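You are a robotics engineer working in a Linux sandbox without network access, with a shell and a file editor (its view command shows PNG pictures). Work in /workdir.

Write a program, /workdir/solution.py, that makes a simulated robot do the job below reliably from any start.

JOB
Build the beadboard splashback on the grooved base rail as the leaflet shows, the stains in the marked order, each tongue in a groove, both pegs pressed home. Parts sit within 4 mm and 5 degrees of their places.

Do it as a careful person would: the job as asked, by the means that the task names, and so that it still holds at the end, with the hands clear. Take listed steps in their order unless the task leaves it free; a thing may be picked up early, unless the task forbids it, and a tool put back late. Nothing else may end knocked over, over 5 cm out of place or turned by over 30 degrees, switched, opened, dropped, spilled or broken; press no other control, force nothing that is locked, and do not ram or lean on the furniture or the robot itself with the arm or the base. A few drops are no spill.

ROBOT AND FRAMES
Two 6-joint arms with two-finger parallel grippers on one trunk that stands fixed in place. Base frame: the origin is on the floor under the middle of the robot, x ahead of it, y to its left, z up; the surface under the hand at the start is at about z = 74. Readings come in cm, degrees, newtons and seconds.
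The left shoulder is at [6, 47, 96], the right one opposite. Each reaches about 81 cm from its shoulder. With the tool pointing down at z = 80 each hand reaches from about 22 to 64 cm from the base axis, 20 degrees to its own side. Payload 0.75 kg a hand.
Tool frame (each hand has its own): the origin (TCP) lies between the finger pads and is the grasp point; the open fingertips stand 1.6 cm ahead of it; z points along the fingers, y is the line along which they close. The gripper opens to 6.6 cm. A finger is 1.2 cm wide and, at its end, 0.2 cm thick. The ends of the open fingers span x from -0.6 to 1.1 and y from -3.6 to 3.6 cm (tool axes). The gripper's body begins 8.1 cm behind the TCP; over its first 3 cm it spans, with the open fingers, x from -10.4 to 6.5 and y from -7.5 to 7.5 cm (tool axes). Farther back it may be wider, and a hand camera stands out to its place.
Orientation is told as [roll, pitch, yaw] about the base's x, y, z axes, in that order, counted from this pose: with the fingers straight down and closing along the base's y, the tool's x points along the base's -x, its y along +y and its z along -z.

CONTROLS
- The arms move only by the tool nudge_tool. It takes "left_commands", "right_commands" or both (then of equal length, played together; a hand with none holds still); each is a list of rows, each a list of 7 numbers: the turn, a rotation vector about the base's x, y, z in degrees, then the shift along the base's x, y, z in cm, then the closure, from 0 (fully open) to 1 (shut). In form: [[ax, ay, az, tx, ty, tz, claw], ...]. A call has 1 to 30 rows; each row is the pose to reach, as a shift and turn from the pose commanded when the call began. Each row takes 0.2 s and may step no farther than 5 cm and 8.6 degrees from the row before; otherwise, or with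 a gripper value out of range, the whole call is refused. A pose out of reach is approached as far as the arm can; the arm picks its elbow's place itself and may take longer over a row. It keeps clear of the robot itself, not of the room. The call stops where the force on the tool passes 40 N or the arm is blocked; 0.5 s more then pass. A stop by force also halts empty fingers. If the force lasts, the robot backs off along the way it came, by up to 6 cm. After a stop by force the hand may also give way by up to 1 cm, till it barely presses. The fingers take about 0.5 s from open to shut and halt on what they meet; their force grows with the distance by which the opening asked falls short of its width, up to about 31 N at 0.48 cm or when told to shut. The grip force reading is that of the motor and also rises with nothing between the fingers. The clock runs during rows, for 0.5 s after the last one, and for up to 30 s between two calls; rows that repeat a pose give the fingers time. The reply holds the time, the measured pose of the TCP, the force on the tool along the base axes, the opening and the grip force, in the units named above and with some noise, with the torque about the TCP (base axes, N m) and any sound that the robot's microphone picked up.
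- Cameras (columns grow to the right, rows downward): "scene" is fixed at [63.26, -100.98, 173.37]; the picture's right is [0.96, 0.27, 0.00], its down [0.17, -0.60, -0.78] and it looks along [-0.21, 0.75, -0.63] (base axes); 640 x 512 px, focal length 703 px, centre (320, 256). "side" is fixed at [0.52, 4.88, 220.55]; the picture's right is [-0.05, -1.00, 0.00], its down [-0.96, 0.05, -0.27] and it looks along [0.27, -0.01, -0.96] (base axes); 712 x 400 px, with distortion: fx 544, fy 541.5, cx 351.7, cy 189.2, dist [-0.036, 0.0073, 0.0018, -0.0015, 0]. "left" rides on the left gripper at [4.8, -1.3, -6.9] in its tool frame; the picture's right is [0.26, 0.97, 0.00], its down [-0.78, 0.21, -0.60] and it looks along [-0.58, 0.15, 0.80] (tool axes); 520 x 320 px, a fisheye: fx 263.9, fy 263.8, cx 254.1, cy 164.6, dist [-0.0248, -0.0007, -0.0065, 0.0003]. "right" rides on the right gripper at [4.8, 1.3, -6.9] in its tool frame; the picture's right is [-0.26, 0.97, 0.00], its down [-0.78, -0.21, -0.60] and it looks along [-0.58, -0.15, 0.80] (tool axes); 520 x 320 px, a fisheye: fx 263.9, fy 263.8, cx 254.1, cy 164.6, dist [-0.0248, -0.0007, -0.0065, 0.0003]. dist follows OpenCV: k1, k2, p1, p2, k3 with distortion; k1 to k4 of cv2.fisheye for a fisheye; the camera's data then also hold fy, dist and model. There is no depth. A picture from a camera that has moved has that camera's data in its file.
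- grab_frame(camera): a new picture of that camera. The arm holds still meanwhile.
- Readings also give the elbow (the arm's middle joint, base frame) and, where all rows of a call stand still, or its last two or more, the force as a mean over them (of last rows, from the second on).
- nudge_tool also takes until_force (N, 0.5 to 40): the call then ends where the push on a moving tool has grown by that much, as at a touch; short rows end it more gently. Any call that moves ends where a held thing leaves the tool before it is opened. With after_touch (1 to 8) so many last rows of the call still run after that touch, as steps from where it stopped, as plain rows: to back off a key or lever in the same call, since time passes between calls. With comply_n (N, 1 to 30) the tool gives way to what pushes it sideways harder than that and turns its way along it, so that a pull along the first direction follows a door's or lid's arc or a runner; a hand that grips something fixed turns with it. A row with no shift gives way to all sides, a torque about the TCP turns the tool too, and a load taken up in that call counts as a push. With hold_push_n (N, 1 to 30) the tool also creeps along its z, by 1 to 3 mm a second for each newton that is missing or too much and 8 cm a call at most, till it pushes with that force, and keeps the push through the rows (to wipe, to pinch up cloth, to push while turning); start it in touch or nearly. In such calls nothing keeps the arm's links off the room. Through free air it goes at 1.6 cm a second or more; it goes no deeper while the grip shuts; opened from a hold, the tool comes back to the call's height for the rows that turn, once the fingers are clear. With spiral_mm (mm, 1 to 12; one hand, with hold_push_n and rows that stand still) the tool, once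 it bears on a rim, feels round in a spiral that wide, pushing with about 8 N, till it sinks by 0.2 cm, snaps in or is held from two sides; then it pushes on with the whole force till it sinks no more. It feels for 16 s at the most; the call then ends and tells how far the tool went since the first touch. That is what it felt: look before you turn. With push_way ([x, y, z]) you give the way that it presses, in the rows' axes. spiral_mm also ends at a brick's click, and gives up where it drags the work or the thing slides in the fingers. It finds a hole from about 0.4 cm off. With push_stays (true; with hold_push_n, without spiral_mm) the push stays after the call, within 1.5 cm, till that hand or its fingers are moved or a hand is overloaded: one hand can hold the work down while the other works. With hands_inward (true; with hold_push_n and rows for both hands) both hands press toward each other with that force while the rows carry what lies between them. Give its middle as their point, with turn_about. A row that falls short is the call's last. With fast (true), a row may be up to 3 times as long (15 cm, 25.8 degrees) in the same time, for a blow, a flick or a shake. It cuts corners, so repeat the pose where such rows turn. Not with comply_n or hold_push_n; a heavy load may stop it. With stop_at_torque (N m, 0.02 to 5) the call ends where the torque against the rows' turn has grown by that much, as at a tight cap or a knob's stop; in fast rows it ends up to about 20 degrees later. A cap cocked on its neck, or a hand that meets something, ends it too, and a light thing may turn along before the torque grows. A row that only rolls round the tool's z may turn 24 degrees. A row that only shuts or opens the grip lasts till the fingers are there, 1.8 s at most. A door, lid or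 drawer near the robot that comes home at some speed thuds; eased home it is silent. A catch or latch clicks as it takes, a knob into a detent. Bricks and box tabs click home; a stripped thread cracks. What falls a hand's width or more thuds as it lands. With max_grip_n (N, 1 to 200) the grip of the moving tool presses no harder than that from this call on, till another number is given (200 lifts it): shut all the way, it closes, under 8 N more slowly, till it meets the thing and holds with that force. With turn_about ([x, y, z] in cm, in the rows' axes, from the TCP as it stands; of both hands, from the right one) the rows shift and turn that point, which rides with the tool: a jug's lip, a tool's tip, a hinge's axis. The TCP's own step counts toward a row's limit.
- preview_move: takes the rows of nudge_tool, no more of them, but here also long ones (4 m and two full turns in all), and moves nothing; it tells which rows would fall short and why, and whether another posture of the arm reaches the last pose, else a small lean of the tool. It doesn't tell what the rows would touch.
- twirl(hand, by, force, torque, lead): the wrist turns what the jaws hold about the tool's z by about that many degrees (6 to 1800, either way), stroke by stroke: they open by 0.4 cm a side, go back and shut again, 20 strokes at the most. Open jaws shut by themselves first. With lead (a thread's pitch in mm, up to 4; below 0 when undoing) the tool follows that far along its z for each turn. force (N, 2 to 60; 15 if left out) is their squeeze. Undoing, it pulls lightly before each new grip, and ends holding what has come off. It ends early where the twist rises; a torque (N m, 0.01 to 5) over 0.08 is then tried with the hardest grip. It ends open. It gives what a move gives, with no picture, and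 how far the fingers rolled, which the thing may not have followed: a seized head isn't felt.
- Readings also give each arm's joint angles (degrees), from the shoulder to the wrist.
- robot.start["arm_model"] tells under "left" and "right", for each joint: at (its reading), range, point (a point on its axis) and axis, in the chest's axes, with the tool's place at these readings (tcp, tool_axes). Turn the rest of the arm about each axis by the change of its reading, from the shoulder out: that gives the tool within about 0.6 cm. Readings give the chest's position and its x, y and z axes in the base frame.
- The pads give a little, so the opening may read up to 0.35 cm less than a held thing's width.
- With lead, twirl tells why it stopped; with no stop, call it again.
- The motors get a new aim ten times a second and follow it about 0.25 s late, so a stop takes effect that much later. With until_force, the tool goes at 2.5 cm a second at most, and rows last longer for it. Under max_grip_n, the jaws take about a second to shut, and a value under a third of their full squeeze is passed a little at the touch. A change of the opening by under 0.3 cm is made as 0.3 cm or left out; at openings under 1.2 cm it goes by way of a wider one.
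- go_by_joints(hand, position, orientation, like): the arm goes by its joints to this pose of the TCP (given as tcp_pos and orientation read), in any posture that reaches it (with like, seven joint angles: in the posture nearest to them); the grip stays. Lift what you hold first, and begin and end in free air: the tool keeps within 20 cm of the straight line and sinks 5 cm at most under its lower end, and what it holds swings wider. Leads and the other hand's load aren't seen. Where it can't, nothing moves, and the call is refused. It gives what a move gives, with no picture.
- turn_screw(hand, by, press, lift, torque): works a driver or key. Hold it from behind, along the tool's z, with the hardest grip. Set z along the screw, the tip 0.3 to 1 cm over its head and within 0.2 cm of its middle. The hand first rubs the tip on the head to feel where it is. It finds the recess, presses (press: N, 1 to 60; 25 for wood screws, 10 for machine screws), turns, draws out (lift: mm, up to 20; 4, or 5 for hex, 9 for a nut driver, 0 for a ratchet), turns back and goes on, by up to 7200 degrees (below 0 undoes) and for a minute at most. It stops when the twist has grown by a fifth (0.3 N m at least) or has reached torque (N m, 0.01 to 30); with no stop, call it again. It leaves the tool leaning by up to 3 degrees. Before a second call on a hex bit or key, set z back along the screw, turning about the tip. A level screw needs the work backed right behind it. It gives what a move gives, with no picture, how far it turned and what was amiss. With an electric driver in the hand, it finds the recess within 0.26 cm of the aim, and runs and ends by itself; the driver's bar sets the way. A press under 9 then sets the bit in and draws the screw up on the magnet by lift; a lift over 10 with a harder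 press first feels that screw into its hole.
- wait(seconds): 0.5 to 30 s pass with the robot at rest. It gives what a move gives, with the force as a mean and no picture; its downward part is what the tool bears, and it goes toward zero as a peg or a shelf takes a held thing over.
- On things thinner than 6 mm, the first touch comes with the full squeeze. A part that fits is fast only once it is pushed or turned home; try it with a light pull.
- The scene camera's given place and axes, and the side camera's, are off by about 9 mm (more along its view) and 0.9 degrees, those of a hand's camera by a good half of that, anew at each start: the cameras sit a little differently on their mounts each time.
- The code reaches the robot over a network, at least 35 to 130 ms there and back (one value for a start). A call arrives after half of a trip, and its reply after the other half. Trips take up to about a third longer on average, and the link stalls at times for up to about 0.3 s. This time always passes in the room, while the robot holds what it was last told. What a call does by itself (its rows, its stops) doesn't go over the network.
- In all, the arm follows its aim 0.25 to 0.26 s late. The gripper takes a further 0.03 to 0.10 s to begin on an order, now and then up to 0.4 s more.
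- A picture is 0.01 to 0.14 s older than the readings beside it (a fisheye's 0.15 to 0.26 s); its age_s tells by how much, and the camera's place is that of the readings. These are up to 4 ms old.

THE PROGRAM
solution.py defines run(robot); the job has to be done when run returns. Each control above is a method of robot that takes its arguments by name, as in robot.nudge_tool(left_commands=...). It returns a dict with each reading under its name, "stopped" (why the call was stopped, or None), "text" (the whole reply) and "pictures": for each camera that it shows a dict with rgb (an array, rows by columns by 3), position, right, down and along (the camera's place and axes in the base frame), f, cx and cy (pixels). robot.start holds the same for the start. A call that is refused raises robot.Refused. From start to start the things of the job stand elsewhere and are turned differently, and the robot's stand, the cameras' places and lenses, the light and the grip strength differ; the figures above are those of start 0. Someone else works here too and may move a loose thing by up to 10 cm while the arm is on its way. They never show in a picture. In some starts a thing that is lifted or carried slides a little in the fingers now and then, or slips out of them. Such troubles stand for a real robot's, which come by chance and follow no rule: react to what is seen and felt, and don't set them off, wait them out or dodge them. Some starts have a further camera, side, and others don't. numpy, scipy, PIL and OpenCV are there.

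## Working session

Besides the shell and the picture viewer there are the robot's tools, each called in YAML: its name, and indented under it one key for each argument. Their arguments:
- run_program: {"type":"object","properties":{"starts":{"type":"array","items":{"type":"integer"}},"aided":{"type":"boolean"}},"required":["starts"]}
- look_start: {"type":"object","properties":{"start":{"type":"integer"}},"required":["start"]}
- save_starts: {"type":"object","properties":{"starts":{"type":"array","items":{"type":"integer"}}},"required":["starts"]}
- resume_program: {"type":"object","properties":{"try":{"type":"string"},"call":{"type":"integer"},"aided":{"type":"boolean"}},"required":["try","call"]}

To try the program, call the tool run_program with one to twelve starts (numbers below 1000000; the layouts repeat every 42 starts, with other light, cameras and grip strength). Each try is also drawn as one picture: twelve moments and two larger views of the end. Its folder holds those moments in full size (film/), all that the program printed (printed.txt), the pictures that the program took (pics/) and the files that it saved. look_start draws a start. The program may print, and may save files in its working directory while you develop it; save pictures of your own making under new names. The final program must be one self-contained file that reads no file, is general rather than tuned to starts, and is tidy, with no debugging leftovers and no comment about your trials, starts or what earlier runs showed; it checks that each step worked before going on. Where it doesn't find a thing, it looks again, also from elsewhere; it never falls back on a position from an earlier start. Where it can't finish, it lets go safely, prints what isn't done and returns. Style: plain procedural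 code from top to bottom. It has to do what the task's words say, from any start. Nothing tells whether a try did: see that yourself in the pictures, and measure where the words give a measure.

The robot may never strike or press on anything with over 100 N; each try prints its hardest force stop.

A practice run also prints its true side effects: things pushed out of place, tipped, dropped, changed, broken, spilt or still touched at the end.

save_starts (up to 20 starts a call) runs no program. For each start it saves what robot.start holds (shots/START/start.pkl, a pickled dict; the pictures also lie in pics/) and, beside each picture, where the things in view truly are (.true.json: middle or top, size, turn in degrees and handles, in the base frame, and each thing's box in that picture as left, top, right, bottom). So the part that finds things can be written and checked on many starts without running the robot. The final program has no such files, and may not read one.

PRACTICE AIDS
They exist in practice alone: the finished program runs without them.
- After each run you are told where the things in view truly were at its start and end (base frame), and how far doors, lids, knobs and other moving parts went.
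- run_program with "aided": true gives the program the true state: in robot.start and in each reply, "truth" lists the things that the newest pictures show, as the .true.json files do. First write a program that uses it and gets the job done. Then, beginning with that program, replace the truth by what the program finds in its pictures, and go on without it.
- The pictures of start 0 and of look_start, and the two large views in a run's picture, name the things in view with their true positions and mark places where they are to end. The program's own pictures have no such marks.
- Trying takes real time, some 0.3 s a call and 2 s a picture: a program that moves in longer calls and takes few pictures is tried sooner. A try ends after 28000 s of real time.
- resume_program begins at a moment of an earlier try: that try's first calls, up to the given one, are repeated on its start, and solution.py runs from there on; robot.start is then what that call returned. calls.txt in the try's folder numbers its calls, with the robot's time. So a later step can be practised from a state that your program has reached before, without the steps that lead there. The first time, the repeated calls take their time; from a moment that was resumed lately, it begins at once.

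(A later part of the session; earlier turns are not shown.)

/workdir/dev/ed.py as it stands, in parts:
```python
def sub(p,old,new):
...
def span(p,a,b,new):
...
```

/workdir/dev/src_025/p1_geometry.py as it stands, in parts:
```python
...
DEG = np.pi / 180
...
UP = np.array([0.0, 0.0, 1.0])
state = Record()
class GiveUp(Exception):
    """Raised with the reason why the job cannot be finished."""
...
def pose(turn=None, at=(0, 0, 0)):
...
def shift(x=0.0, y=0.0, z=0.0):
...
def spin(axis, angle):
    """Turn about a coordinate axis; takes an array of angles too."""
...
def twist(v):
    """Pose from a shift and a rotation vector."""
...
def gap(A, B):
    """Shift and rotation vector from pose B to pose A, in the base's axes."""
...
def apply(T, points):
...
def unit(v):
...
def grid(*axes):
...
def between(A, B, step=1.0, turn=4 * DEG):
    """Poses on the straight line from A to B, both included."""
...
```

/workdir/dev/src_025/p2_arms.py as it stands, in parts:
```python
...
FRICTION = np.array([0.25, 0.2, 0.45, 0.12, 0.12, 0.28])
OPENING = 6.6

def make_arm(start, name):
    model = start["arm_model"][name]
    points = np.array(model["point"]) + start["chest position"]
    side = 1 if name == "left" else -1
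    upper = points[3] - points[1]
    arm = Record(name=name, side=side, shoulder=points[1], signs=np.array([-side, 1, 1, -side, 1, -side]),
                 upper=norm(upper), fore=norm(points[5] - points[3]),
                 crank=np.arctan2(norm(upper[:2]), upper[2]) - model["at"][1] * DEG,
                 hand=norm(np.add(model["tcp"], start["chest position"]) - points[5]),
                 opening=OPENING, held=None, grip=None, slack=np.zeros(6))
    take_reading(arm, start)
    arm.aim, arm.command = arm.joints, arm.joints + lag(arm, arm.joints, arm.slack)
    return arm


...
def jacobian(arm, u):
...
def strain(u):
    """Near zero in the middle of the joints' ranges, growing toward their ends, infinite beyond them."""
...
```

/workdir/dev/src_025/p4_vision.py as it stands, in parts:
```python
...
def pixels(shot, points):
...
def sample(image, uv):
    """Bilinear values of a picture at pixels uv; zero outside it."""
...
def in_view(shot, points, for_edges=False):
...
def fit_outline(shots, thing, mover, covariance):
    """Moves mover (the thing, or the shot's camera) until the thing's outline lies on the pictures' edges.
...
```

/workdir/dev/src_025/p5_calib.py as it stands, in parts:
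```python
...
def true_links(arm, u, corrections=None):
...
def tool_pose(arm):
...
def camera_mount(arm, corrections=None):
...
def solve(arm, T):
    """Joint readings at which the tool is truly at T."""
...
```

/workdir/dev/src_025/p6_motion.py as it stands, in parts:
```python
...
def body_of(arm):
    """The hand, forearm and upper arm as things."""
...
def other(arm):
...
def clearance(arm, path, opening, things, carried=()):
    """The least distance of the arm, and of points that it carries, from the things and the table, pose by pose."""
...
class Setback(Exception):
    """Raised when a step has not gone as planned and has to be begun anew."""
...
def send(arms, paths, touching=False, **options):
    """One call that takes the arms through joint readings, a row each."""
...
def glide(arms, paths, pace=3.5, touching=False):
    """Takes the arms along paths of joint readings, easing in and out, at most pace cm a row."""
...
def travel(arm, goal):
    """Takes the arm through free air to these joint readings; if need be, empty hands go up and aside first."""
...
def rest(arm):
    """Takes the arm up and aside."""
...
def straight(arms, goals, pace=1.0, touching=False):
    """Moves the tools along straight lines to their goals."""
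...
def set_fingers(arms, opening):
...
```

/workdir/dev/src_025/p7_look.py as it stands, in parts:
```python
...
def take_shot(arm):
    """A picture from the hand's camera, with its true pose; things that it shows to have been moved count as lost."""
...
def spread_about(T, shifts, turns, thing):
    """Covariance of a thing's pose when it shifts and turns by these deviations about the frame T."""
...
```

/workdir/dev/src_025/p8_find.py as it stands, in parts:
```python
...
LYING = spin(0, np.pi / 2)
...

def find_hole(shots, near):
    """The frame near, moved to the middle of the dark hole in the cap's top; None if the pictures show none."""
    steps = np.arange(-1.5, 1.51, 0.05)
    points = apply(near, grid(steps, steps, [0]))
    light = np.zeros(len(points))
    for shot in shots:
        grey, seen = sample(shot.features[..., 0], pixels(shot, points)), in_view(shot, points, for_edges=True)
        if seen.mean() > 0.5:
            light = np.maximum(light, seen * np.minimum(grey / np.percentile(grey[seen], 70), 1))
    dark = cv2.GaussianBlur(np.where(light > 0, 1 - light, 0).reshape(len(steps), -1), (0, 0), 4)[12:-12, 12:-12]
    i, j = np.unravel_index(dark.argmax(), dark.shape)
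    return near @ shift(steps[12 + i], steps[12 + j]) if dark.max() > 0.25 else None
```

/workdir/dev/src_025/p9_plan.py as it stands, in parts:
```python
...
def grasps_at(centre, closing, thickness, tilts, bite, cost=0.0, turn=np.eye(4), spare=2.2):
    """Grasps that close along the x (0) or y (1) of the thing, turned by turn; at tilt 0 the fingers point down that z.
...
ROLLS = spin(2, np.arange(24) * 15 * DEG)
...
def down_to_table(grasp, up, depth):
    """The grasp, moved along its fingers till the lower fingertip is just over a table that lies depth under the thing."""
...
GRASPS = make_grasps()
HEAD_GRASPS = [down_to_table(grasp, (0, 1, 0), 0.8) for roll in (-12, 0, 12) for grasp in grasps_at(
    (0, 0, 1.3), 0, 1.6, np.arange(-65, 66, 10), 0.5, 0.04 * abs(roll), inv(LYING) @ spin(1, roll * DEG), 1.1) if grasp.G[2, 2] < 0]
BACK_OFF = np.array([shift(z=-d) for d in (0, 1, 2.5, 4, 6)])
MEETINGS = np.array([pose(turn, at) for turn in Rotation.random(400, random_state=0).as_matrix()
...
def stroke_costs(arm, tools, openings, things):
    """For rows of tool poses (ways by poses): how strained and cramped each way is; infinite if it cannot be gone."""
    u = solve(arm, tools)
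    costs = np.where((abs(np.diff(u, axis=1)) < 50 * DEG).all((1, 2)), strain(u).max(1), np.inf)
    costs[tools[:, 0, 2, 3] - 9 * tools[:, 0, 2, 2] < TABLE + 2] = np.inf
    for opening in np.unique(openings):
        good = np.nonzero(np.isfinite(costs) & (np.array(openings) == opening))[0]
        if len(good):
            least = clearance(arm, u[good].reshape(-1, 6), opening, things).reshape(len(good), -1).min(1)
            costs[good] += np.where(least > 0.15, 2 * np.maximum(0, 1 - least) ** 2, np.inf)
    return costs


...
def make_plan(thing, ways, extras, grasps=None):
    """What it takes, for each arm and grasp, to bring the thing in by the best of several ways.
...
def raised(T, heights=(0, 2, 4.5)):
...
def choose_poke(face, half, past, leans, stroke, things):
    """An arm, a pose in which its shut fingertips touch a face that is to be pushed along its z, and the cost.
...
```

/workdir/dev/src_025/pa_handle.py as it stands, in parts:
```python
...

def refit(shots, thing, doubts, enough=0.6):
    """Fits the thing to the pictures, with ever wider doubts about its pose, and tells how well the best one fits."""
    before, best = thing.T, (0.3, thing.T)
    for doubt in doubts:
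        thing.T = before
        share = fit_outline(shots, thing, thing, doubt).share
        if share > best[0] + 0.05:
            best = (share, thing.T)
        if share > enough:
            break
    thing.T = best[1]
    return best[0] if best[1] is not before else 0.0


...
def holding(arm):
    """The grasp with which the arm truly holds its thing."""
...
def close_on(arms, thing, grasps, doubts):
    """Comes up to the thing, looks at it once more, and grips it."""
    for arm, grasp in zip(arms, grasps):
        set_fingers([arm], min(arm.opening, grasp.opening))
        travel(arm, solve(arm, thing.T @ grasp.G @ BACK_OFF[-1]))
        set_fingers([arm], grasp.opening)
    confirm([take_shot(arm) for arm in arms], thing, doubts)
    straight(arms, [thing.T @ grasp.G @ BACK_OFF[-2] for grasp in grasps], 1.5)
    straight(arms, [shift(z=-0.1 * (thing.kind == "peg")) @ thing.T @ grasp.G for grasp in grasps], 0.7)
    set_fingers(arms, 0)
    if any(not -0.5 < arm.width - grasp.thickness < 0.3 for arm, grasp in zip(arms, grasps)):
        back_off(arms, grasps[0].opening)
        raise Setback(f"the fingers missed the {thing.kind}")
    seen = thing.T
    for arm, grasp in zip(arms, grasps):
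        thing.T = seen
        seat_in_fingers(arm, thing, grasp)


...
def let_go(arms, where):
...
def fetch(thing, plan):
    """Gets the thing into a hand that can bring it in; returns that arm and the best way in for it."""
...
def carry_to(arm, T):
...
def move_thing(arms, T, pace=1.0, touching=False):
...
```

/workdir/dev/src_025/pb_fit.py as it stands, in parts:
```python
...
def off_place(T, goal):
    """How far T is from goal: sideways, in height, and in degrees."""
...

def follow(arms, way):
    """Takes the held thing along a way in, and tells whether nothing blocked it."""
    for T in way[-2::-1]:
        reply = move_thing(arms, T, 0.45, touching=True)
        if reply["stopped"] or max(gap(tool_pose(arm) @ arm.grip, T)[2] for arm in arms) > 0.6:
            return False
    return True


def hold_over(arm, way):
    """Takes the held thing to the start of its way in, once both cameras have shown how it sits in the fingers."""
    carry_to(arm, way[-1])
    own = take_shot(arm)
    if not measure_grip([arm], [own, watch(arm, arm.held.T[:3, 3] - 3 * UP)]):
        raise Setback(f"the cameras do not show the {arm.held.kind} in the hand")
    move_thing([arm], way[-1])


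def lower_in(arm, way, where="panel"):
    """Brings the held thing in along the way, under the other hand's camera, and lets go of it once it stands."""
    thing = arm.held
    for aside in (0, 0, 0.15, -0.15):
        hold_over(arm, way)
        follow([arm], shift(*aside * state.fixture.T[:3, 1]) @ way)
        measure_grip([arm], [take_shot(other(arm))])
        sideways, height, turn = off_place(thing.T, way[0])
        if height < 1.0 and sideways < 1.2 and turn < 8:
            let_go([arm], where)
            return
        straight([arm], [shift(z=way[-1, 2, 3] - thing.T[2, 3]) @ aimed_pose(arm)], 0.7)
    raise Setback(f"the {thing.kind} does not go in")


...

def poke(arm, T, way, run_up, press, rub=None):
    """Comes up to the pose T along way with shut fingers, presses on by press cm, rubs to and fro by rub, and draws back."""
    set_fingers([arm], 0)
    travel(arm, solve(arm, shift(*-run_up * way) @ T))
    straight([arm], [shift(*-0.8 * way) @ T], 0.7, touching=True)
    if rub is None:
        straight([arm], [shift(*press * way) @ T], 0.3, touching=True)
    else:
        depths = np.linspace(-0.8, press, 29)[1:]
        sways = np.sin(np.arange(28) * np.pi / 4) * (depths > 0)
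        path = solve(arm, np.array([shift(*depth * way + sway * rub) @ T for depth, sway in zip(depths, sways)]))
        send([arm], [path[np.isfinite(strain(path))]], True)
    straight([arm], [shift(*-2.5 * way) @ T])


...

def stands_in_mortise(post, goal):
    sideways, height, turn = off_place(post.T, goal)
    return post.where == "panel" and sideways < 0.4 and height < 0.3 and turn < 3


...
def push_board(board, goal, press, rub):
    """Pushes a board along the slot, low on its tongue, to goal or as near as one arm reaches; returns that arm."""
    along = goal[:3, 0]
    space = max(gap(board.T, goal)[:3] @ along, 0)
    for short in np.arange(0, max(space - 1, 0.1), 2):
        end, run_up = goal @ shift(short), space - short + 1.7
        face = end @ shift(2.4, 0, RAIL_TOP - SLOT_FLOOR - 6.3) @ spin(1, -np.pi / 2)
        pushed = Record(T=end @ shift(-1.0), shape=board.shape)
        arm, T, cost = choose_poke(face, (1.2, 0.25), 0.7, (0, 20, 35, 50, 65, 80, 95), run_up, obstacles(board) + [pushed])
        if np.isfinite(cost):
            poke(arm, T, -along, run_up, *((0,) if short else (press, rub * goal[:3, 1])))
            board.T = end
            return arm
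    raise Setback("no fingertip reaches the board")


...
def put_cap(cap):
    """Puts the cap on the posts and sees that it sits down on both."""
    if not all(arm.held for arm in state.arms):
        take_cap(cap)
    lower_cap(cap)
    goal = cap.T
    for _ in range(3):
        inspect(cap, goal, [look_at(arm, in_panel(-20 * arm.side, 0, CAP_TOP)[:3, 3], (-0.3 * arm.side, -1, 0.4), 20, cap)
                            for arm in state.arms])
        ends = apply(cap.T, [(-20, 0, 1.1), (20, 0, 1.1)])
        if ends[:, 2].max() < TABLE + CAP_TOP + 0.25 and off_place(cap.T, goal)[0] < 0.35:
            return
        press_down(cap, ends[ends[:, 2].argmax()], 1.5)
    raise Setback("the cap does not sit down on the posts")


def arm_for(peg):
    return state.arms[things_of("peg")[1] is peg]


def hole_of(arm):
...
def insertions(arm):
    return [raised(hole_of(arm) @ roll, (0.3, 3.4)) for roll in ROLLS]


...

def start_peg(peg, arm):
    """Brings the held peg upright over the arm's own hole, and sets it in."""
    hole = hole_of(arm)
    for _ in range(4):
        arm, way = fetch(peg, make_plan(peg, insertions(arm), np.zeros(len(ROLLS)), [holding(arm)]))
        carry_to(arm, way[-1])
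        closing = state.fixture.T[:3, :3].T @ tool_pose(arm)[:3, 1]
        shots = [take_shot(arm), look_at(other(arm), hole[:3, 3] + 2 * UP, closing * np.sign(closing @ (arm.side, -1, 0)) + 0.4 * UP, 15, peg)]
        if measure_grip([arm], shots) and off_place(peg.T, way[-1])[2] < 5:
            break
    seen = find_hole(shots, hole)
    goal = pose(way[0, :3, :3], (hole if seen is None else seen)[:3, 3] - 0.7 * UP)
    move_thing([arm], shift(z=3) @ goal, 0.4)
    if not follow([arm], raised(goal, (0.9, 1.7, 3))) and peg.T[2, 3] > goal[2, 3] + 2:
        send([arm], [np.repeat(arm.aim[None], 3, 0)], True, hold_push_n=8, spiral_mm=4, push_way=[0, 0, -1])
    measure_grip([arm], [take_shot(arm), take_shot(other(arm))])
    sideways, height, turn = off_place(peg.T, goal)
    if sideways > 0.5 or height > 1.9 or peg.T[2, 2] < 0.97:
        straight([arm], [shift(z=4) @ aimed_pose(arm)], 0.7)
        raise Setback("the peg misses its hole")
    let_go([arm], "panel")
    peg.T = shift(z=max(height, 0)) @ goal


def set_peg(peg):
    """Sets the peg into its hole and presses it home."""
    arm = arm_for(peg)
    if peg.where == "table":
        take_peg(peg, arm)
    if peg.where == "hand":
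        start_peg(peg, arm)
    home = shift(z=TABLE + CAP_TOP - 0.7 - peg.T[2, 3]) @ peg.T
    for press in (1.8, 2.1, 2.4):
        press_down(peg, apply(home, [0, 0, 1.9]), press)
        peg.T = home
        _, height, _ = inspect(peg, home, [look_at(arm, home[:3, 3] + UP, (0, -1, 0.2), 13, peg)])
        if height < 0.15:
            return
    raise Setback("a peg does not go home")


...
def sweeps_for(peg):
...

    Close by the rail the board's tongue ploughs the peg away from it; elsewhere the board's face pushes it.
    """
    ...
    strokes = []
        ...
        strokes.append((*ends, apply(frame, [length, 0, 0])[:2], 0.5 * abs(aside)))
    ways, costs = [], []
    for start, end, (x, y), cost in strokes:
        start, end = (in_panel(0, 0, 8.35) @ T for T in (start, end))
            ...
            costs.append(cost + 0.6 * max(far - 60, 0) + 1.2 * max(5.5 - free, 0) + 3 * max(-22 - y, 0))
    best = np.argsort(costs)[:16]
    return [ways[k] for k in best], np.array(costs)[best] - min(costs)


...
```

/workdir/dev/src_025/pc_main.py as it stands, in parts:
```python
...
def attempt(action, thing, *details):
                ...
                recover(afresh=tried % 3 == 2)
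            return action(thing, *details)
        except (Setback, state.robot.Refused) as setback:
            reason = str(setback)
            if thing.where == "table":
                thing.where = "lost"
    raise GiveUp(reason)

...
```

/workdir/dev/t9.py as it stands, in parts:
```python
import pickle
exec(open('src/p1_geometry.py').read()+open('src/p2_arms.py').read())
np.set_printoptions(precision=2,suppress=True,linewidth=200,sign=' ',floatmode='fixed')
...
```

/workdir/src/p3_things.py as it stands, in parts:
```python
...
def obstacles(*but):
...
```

View /workdir/v/m.png

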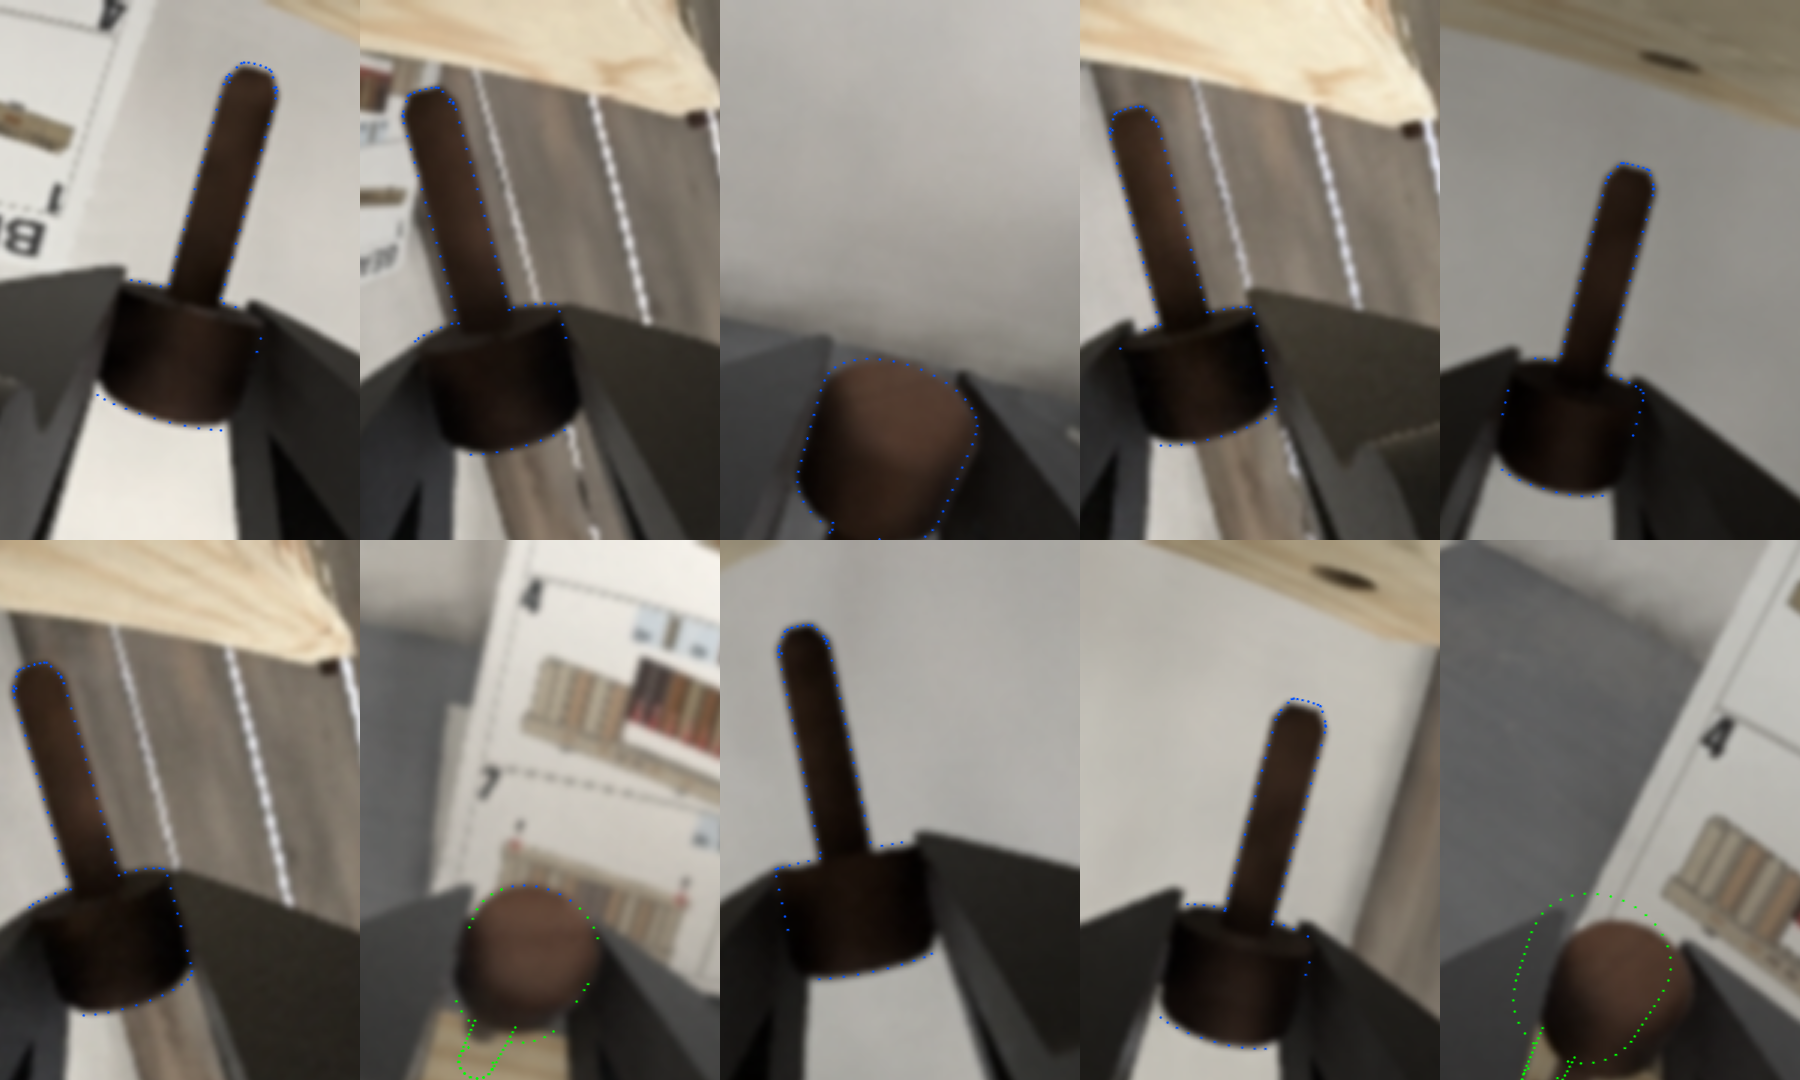

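```bash
cd /workdir; python3 - <<'E'
exec(open('/workdir/dev/ed.py').read())
# hole by triangulation
span('src/p8_find.py','def find_hole',None,'''def find_hole(shots, near):
    """The middle of the dark hole in the cap's top, from the rays to it and from the frame near, where it should be."""
    steps = np.arange(-1.6, 1.61, 0.04)
    points = apply(near, grid(steps, steps, [0]))
    H = np.eye(3) / 0.25 ** 2
    g = H @ near[:3, 3]
    for shot in shots:
        seen = in_view(shot, points).astype(np.float32)
        grey = sample(shot.features[..., 0], pixels(shot, points))
        spot, around = (np.divide(*(cv2.GaussianBlur(image.reshape(len(steps), -1), (0, 0), size) + 1e-6
                                    for image in (seen * grey, seen))).ravel() for size in (4, 14))
        dark = seen * (1 - spot / around) * (norm(points - near[:3, 3], axis=1) < 1.1)
        if dark.max() > 0.1:
            ray = unit(points[dark.argmax()] - shot.T[:3, 3])
            across = (np.eye(3) - np.outer(ray, ray)) / 0.04 ** 2
            H, g = H + across, g + across @ shot.T[:3, 3]
    return np.linalg.solve(H, g)


''')
sub('src/p2_arms.py','OPENING = 6.6','STIFFNESS = np.array([43, 265, 227, 78, 37, 10.4]) * 100\nOPENING = 6.6')
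sub('src/p2_arms.py','slack=np.zeros(6))','slack=np.zeros(6), failed_at=[])')
sub('src/p9_plan.py','''    costs[tools[:, 0, 2, 3]''','''    for posture in arm.failed_at:
        costs += 0.8 * np.exp(-(np.nan_to_num(norm(u - posture, axis=2)).min(1) / (30 * DEG)) ** 2)
    costs[tools[:, 0, 2, 3]''')
span('src/p9_plan.py','HEAD_GRASPS =','BACK_OFF =','''HEAD_GRASPS = [down_to_table(grasp, (0, 1, 0), 0.8) for roll in (-10, 0, 10) for tilt in np.arange(5, 41, 5)
               for grasp in grasps_at((0, 0, 1.3), 0, 1.6, (-tilt, tilt), 0.5, 0.06 * abs(roll) + 0.04 * max(25 - tilt, 0),
                                      inv(LYING) @ spin(1, roll * DEG), 1.1) if max(grasp.G[2, 0], grasp.G[2, 2]) < 0]
''')
sub('src/pa_handle.py','enough=0.6','enough=0.8')
sub('src/pa_handle.py','shift(z=-0.1 * (thing.kind == "peg"))','shift(z=-PEG_DIP * (thing.kind == "peg"))')
sub('src/pa_handle.py','def refit(','PEG_DIP = 0.3\n\n\ndef refit(')
p='src/pb_fit.py'
span(p,'def follow','def hold_over','''def follow(arms, way, allowed=0.6):
    """Takes the held thing along a way in, and tells whether nothing held it back by more than is allowed."""
    for T in way[-2::-1]:
        reply = move_thing(arms, T, 0.45, touching=True)
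        if reply["stopped"] or max(gap(tool_pose(arm) @ arm.grip, T)[2] for arm in arms) > allowed:
            return False
    return True


''')
sub(p,'for aside in (0, 0, 0.15, -0.15):','for aside in (0, 0, 0.17, -0.17, 0.35, -0.35):')
span(p,'def poke','def stands_in_mortise','''def make_way(arm, tools):
    """Takes the other arm aside if it stands near any of these poses of the tool."""
    path = solve(arm, tools)
    if (clearance(arm, path, arm.width, body_of(other(arm))) < clearance(arm, path, arm.width, [])).any():
        rest(other(arm))


def come_up(arm, T, way, run_up):
    """Takes the shut fingertips along way till they are just short of the pose T, and tells by how much they stay behind."""
    start, end = shift(*-run_up * way) @ T, shift(*-0.8 * way) @ T
    set_fingers([arm], 0)
    make_way(arm, between(start, shift(*2 * way) @ T))
    travel(arm, solve(arm, start))
    straight([arm], [end], 0.7, touching=True)
    return gap(end, tool_pose(arm))[:3] @ way


def press_down(thing, point, force):
    """Presses straight down on a level face of the thing, which is to end at point; returns the arm that did."""
    arm, T, cost = choose_poke(shift(*point) @ spin(0, np.pi), (0.6, 0.6), 0, (0, 15, 30, 45), 3, obstacles(thing))
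    if np.isinf(cost):
        raise Setback(f"no fingertip reaches the {thing.kind}")
    come_up(arm, T, -UP, 3)
    for share in (0.4, 0.7, 1, 1):
        u = solve(arm, shift(z=max(gap(tool_pose(arm), T)[2] - 0.4, 0)) @ T)
        wrench = -share * force * np.r_[UP, np.cross(1.6 * T[:3, 2], UP)]
        if glide([arm], [[u + wrench @ jacobian(arm, u) / STIFFNESS]], 0.4, touching=True)["stopped"]:
            break
    straight([arm], [shift(z=3) @ T])
    return arm


def rub_in(arm, T, way, press, rub):
    """Presses the fingertips along way to press cm beyond the pose T, while they rub to and fro by rub."""
    depths = np.linspace(-0.8, press, 29)[1:]
    sways = np.sin(np.arange(28) * np.pi / 4) * (depths > 0)
    path = solve(arm, np.array([shift(*depth * way + sway * rub) @ T for depth, sway in zip(depths, sways)]))
    send([arm], [path[np.isfinite(strain(path))]], True)


''')
span(p,'            poke(arm, T, -along','    raise Setback("no fingertip reaches the board")','''            behind = come_up(arm, T, -along, run_up)
            if behind < 1.5 and not short:
                rub_in(arm, T, -along, press, rub * goal[:3, 1])
            behind = max(gap(T, tool_pose(arm))[:3] @ -along, 0)
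            board.T = end @ shift(behind)
            straight([arm], [shift(*(behind + 2.5) * along) @ T])
            if behind > 2:
                raise Setback("a board jams in the slot")
            return arm
''')
sub(p,'press_down(cap, ends[ends[:, 2].argmax()], 1.5)','press_down(cap, ends[ends[:, 2].argmax()], 18)')
sub(p,'raised(hole_of(arm) @ roll, (0.3, 3.4))','raised(hole_of(arm) @ roll, (0.5, 3.1))')
span(p,'def start_peg','def set_peg','''def measure_peg(arm, shot):
    """Finds from the hand's own picture how the peg sits in the fingers, also if it has been turned far in them."""
    peg, fits = arm.held, []
    before = peg.T
    axis = before[:3, :3].T @ tool_pose(arm)[:3, 1]
    for turn in (0, -15, 15, -30, 30, -45, 45, -65, 65):
        peg.T = before @ shift(z=1.3) @ twist(np.r_[0, 0, 0, turn * DEG * axis]) @ shift(z=-1.3)
        doubt = spread_about(tool_pose(arm) @ shift(z=1), (0.2, 0.08, 0.2), (1.5, 5, 1), peg)
        fit = fit_outline([shot], peg, peg, doubt)
        fits.append((fit.share * min(fit.length / 30, 1), peg.T))
        if fits[-1][0] > 0.8:
            break
    share, peg.T = max(fits, key=lambda entry: entry[0])
    if share < 0.45:
        peg.T = before
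        raise Setback("the camera does not show the peg in the hand")
    arm.grip = inv(tool_pose(arm)) @ peg.T


def sight_hole(peg, arm):
    """Holds the peg upright over the arm's own hole, and returns the pose in which it would be home in it."""
    for _ in range(4):
        arm, way = fetch(peg, make_plan(peg, insertions(arm), np.zeros(len(ROLLS)), [holding(arm)]))
        carry_to(arm, way[-1])
        measure_peg(arm, take_shot(arm))
        if off_place(peg.T, way[-1])[2] < 6:
            break
    shots = []
    for aside in (-2.5, 2.5):
        move_thing([arm], shift(*aside * tool_pose(arm)[:3, 1] * (1, 1, 0)) @ way[-1])
        shots.append(take_shot(arm))
    for shot in shots:
        shot.T = true_links(arm, shot.joints)[-1] @ camera_mount(arm)
    return pose(way[0, :3, :3], find_hole(shots, hole_of(arm)) - 0.7 * UP)


def steady_at(arm, T):
    """Brings the held peg's tip exactly to where it is at the pose T, always from the same side; returns the aim for that."""
    aim, side = T, 0.5 * tool_pose(arm)[:3, 1] * (1, 1, 0)
    for _ in range(5):
        for offset in (side + UP, 0.4 * UP, 0 * UP):
            move_thing([arm], shift(*offset) @ aim, 0.5, touching=True)
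        miss = apply(arm.held.T, PEG_TIP) - apply(T, PEG_TIP)
        if norm(miss[:2]) < 0.05:
            break
        aim = shift(*-0.8 * miss) @ aim
    return aim


def start_peg(peg, arm):
    """Sets the held peg into the arm's own hole; feels for it with light touches along the camera's line of sight."""
    rest(other(arm))
    home = sight_hole(peg, arm)
    across = unit(tool_pose(arm)[:3, 1] * (1, 1, 0))
    for along, aside in ((0, 0), (0.2, 0), (-0.2, 0), (0.4, 0), (-0.4, 0), (0.1, 0.15), (-0.1, -0.15), (-0.1, 0.15), (0.1, -0.15)):
        spot = shift(*along * np.cross(across, UP) + aside * across) @ home
        aim = steady_at(arm, shift(z=2.9) @ spot)
        if follow([arm], raised(aim, (-1.5, -0.9, 0)), 0.35) or peg.T[2, 3] < home[2, 3] + 1.95:
            break
        move_thing([arm], shift(z=3.8) @ spot, 0.7)
        measure_peg(arm, take_shot(arm))
        if off_place(peg.T, home)[2] > 12:
            raise Setback("the peg has turned in the fingers")
    else:
        raise Setback("the peg misses its hole")
    let_go([arm], "panel")
    peg.T = shift(z=1.4) @ home


''')
sub(p,'def arm_for(peg):','PEG_TIP = (0, 0, -1.9)\n\n\ndef arm_for(peg):')
sub(p,'for press in (1.8, 2.1, 2.4):\n        press_down(peg, apply(home, [0, 0, 1.9]), press)','for force in (22, 26, 30):\n        press_down(peg, apply(home, [0, 0, 1.9]), force)')
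sub(p,'''        hold_over(arm, way)
        for T in way[-2::-1]:''','''        hold_over(arm, way)
        make_way(arm, way @ inv(arm.grip))
        for T in way[-2::-1]:''')
sub(p,'''    ways, costs = [], []
    for start, end''','''    for heading, side, beyond in grid(np.arange(0, 360, 15) * DEG, (-1, 1), (1.1, 2)):
        frame = shift(x, y) @ spin(2, heading)
        ends = [frame @ shift(along, -side * beyond) @ spin(2, -side * 45 * DEG) @ shift(-2.4) for along in (-2.3, 7.5)]
        strokes.append((*ends, apply(frame, [3, 3 * side, 0])[:2], 2.5 - 0.5 * beyond))
    ways, costs = [], []
    for start, end''')
sub(p,'''    best = np.argsort(costs)[:16]
''','''    if not ways:
        raise GiveUp("a peg lies where it cannot be swept from")
    best = np.argsort(costs)[:16]
''')
sub(p,"Close by the rail the board's tongue ploughs the peg away from it; elsewhere the board's face pushes it.","The board's face pushes the peg, or its tongue ploughs the peg aside, as from close by the rail.")
p='src/pc_main.py'
sub(p,'''            return action(thing, *details)
''','''            result = action(thing, *details)
            for arm in state.arms:
                arm.failed_at.clear()
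            return result
''')
sub(p,'''            reason = str(setback)
''','''            reason = str(setback)
            for arm in state.arms:
                arm.failed_at.append(arm.joints)
''')
E
grep -n "upright = " src/pb_fit.py; cat > dev/t39.py <<'E'
exec(open('/workdir/dev/common.py').read())
def label(g):
    c,z,x=g.G[:3,1],g.G[:3,2],g.G[:3,0]
    return round(np.degrees(np.arctan2(abs(c[2]),abs(c[0])))),round(np.degrees(np.arcsin(abs(c[1])))),round(np.degrees(np.arcsin(x[1])))
def bite(g):
    P=apply(inv(g.G),grid([0],[0],np.linspace(.7,1.9,13))) if g.thickness<2 else apply(inv(g.G),grid([0],[0],[-1.9]))
    d=1.6-P[:,2]; return np.minimum.reduce([d,P[:,0]+.11+.36*d,.6+.27*d-P[:,0]]).max()
if __name__=='__main__':
    print(len(HEAD_GRASPS),[(label(g),round(bite(g),2)) for g in HEAD_GRASPS[::2]])
    T={}
    for g in GRASPS['peg']: T.setdefault(label(g)[:2],{})[label(g)[2]]=round(bite(g),2)
    for k in sorted(T): print(k,[float(T[k][t]) for t in sorted(T[k])][::1 if k[1]==0 else 2])
E
python3 dev/t39.py | sed 's/np.float64//g'
```

```text
419:    upright = [g for g in HEAD_GRASPS if g.G[1, 2] < -0.7 and abs(g.G[1, 1]) < 0.1 and g.G[2, 2] < -0.4]
24 [((0, 10, 5), (0.46)), ((0, 10, 15), (0.4)), ((0, 10, 25), (0.37)), ((0, 10, 34), (0.34)), ((0, 0, 5), (0.57)), ((0, 0, 15), (0.56)), ((0, 0, 25), (0.55)), ((0, 0, 35), (0.55)), ((0, 10, 5), (0.46)), ((0, 10, 15), (0.4)), ((0, 10, 25), (0.37)), ((0, 10, 34), (0.34))]
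(0, 0) [0.44, 0.49, 0.52, 0.55, 0.59, 0.56, 0.55, 0.55, 0.54]
(0, 10) [0.22, 0.31, 0.49, 0.37, 0.32]
(0, 20) [0.01, 0.1, 0.24, 0.15, 0.11]
(15, 0) [0.44, 0.49, 0.52, 0.55, 0.59, 0.57, 0.55, 0.55, 0.54]
(15, 10) [0.22, 0.3, 0.47, 0.37, 0.32]
(15, 20) [0.01, 0.06, 0.19, 0.12, 0.11]
(30, 0) [0.45, 0.5, 0.53, 0.56, 0.59, 0.57, 0.56, 0.54, 0.53]
(30, 10) [0.2, 0.29, 0.44, 0.35, 0.31]
(30, 20) [0.01, 0.05, 0.16, 0.12, 0.12]
(90, 0) [0.44, 0.45, 0.46, 0.48, 0.51, 0.48, 0.47, 0.45, 0.45]
(90, 10) [-0.35, -0.19, -0.02, -0.18, -0.3]
```

```bash
cd /workdir; ls; wc -l src/*.py dev/*.py; cat dev/mk.sh; cat dev/ed.py
```

```text
__pycache__
dev
pics
runs
shots
solution.py
src
start0
v
    85 src/p1_geometry.py
    95 src/p2_arms.py
    98 src/p3_things.py
   218 src/p4_vision.py
   154 src/p5_calib.py
   233 src/p6_motion.py
   137 src/p7_look.py
   199 src/p8_find.py
   173 src/p9_plan.py
   171 src/pa_handle.py
   541 src/pb_fit.py
   193 src/pc_main.py
    35 dev/ba1.py
    40 dev/ba2.py
    57 dev/common.py
     4 dev/ed.py
    54 dev/exp1.py
    37 dev/exp10.py
    25 dev/exp11.py
    53 dev/exp2.py
    51 dev/exp3.py
    21 dev/exp4.py
    31 dev/exp5.py
    41 dev/exp6.py
    37 dev/exp7.py
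    18 dev/exp8.py
    56 dev/exp9.py
    70 dev/fing.py
    72 dev/full.py
    78 dev/hooks.py
    26 dev/kin0.py
    31 dev/lib0.py
    34 dev/lib1.py
    81 dev/mock.py
     6 dev/res.py
    14 dev/sheet.py
    21 dev/t1.py
    10 dev/t10.py
    19 dev/t11.py
    12 dev/t12.py
    12 dev/t13.py
    20 dev/t14.py
    14 dev/t15.py
    17 dev/t16.py
    12 dev/t17.py
    17 dev/t18.py
    13 dev/t19.py
    27 dev/t2.py
    12 dev/t20.py
    17 dev/t21.py
    10 dev/t22.py
     9 dev/t23.py
     9 dev/t24.py
    15 dev/t25.py
     4 dev/t26.py
     7 dev/t27.py
    14 dev/t28.py
    25 dev/t29.py
     9 dev/t3.py
    20 dev/t30.py
    12 dev/t31.py
     5 dev/t32.py
    15 dev/t33.py
    20 dev/t34.py
     6 dev/t35.py
    12 dev/t36.py
    16 dev/t37.py
    18 dev/t38.py
    12 dev/t39.py
    12 dev/t4.py
    18 dev/t5.py
    23 dev/t6.py
    32 dev/t7.py
    26 dev/t8.py
     9 dev/t9.py
   109 dev/trk0.py
     7 dev/v.py
    35 dev/vis0.py
    14 dev/x.py
  4015 total
#!/bin/bash
cd /workdir; cat src/p*.py dev/hooks.py "$@" > solution.py; python3 -m py_compile solution.py
def sub(p,old,new):
    p='/workdir/'+p; s=open(p).read(); assert s.count(old)==1,(p,s.count(old),old[:60]); open(p,'w').write(s.replace(old,new))
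def span(p,a,b,new):
    p='/workdir/'+p; s=open(p).read(); i=s.index(a); j=s.index(b,i+1) if b else len(s); open(p,'w').write(s[:i]+new+s[j:])
```

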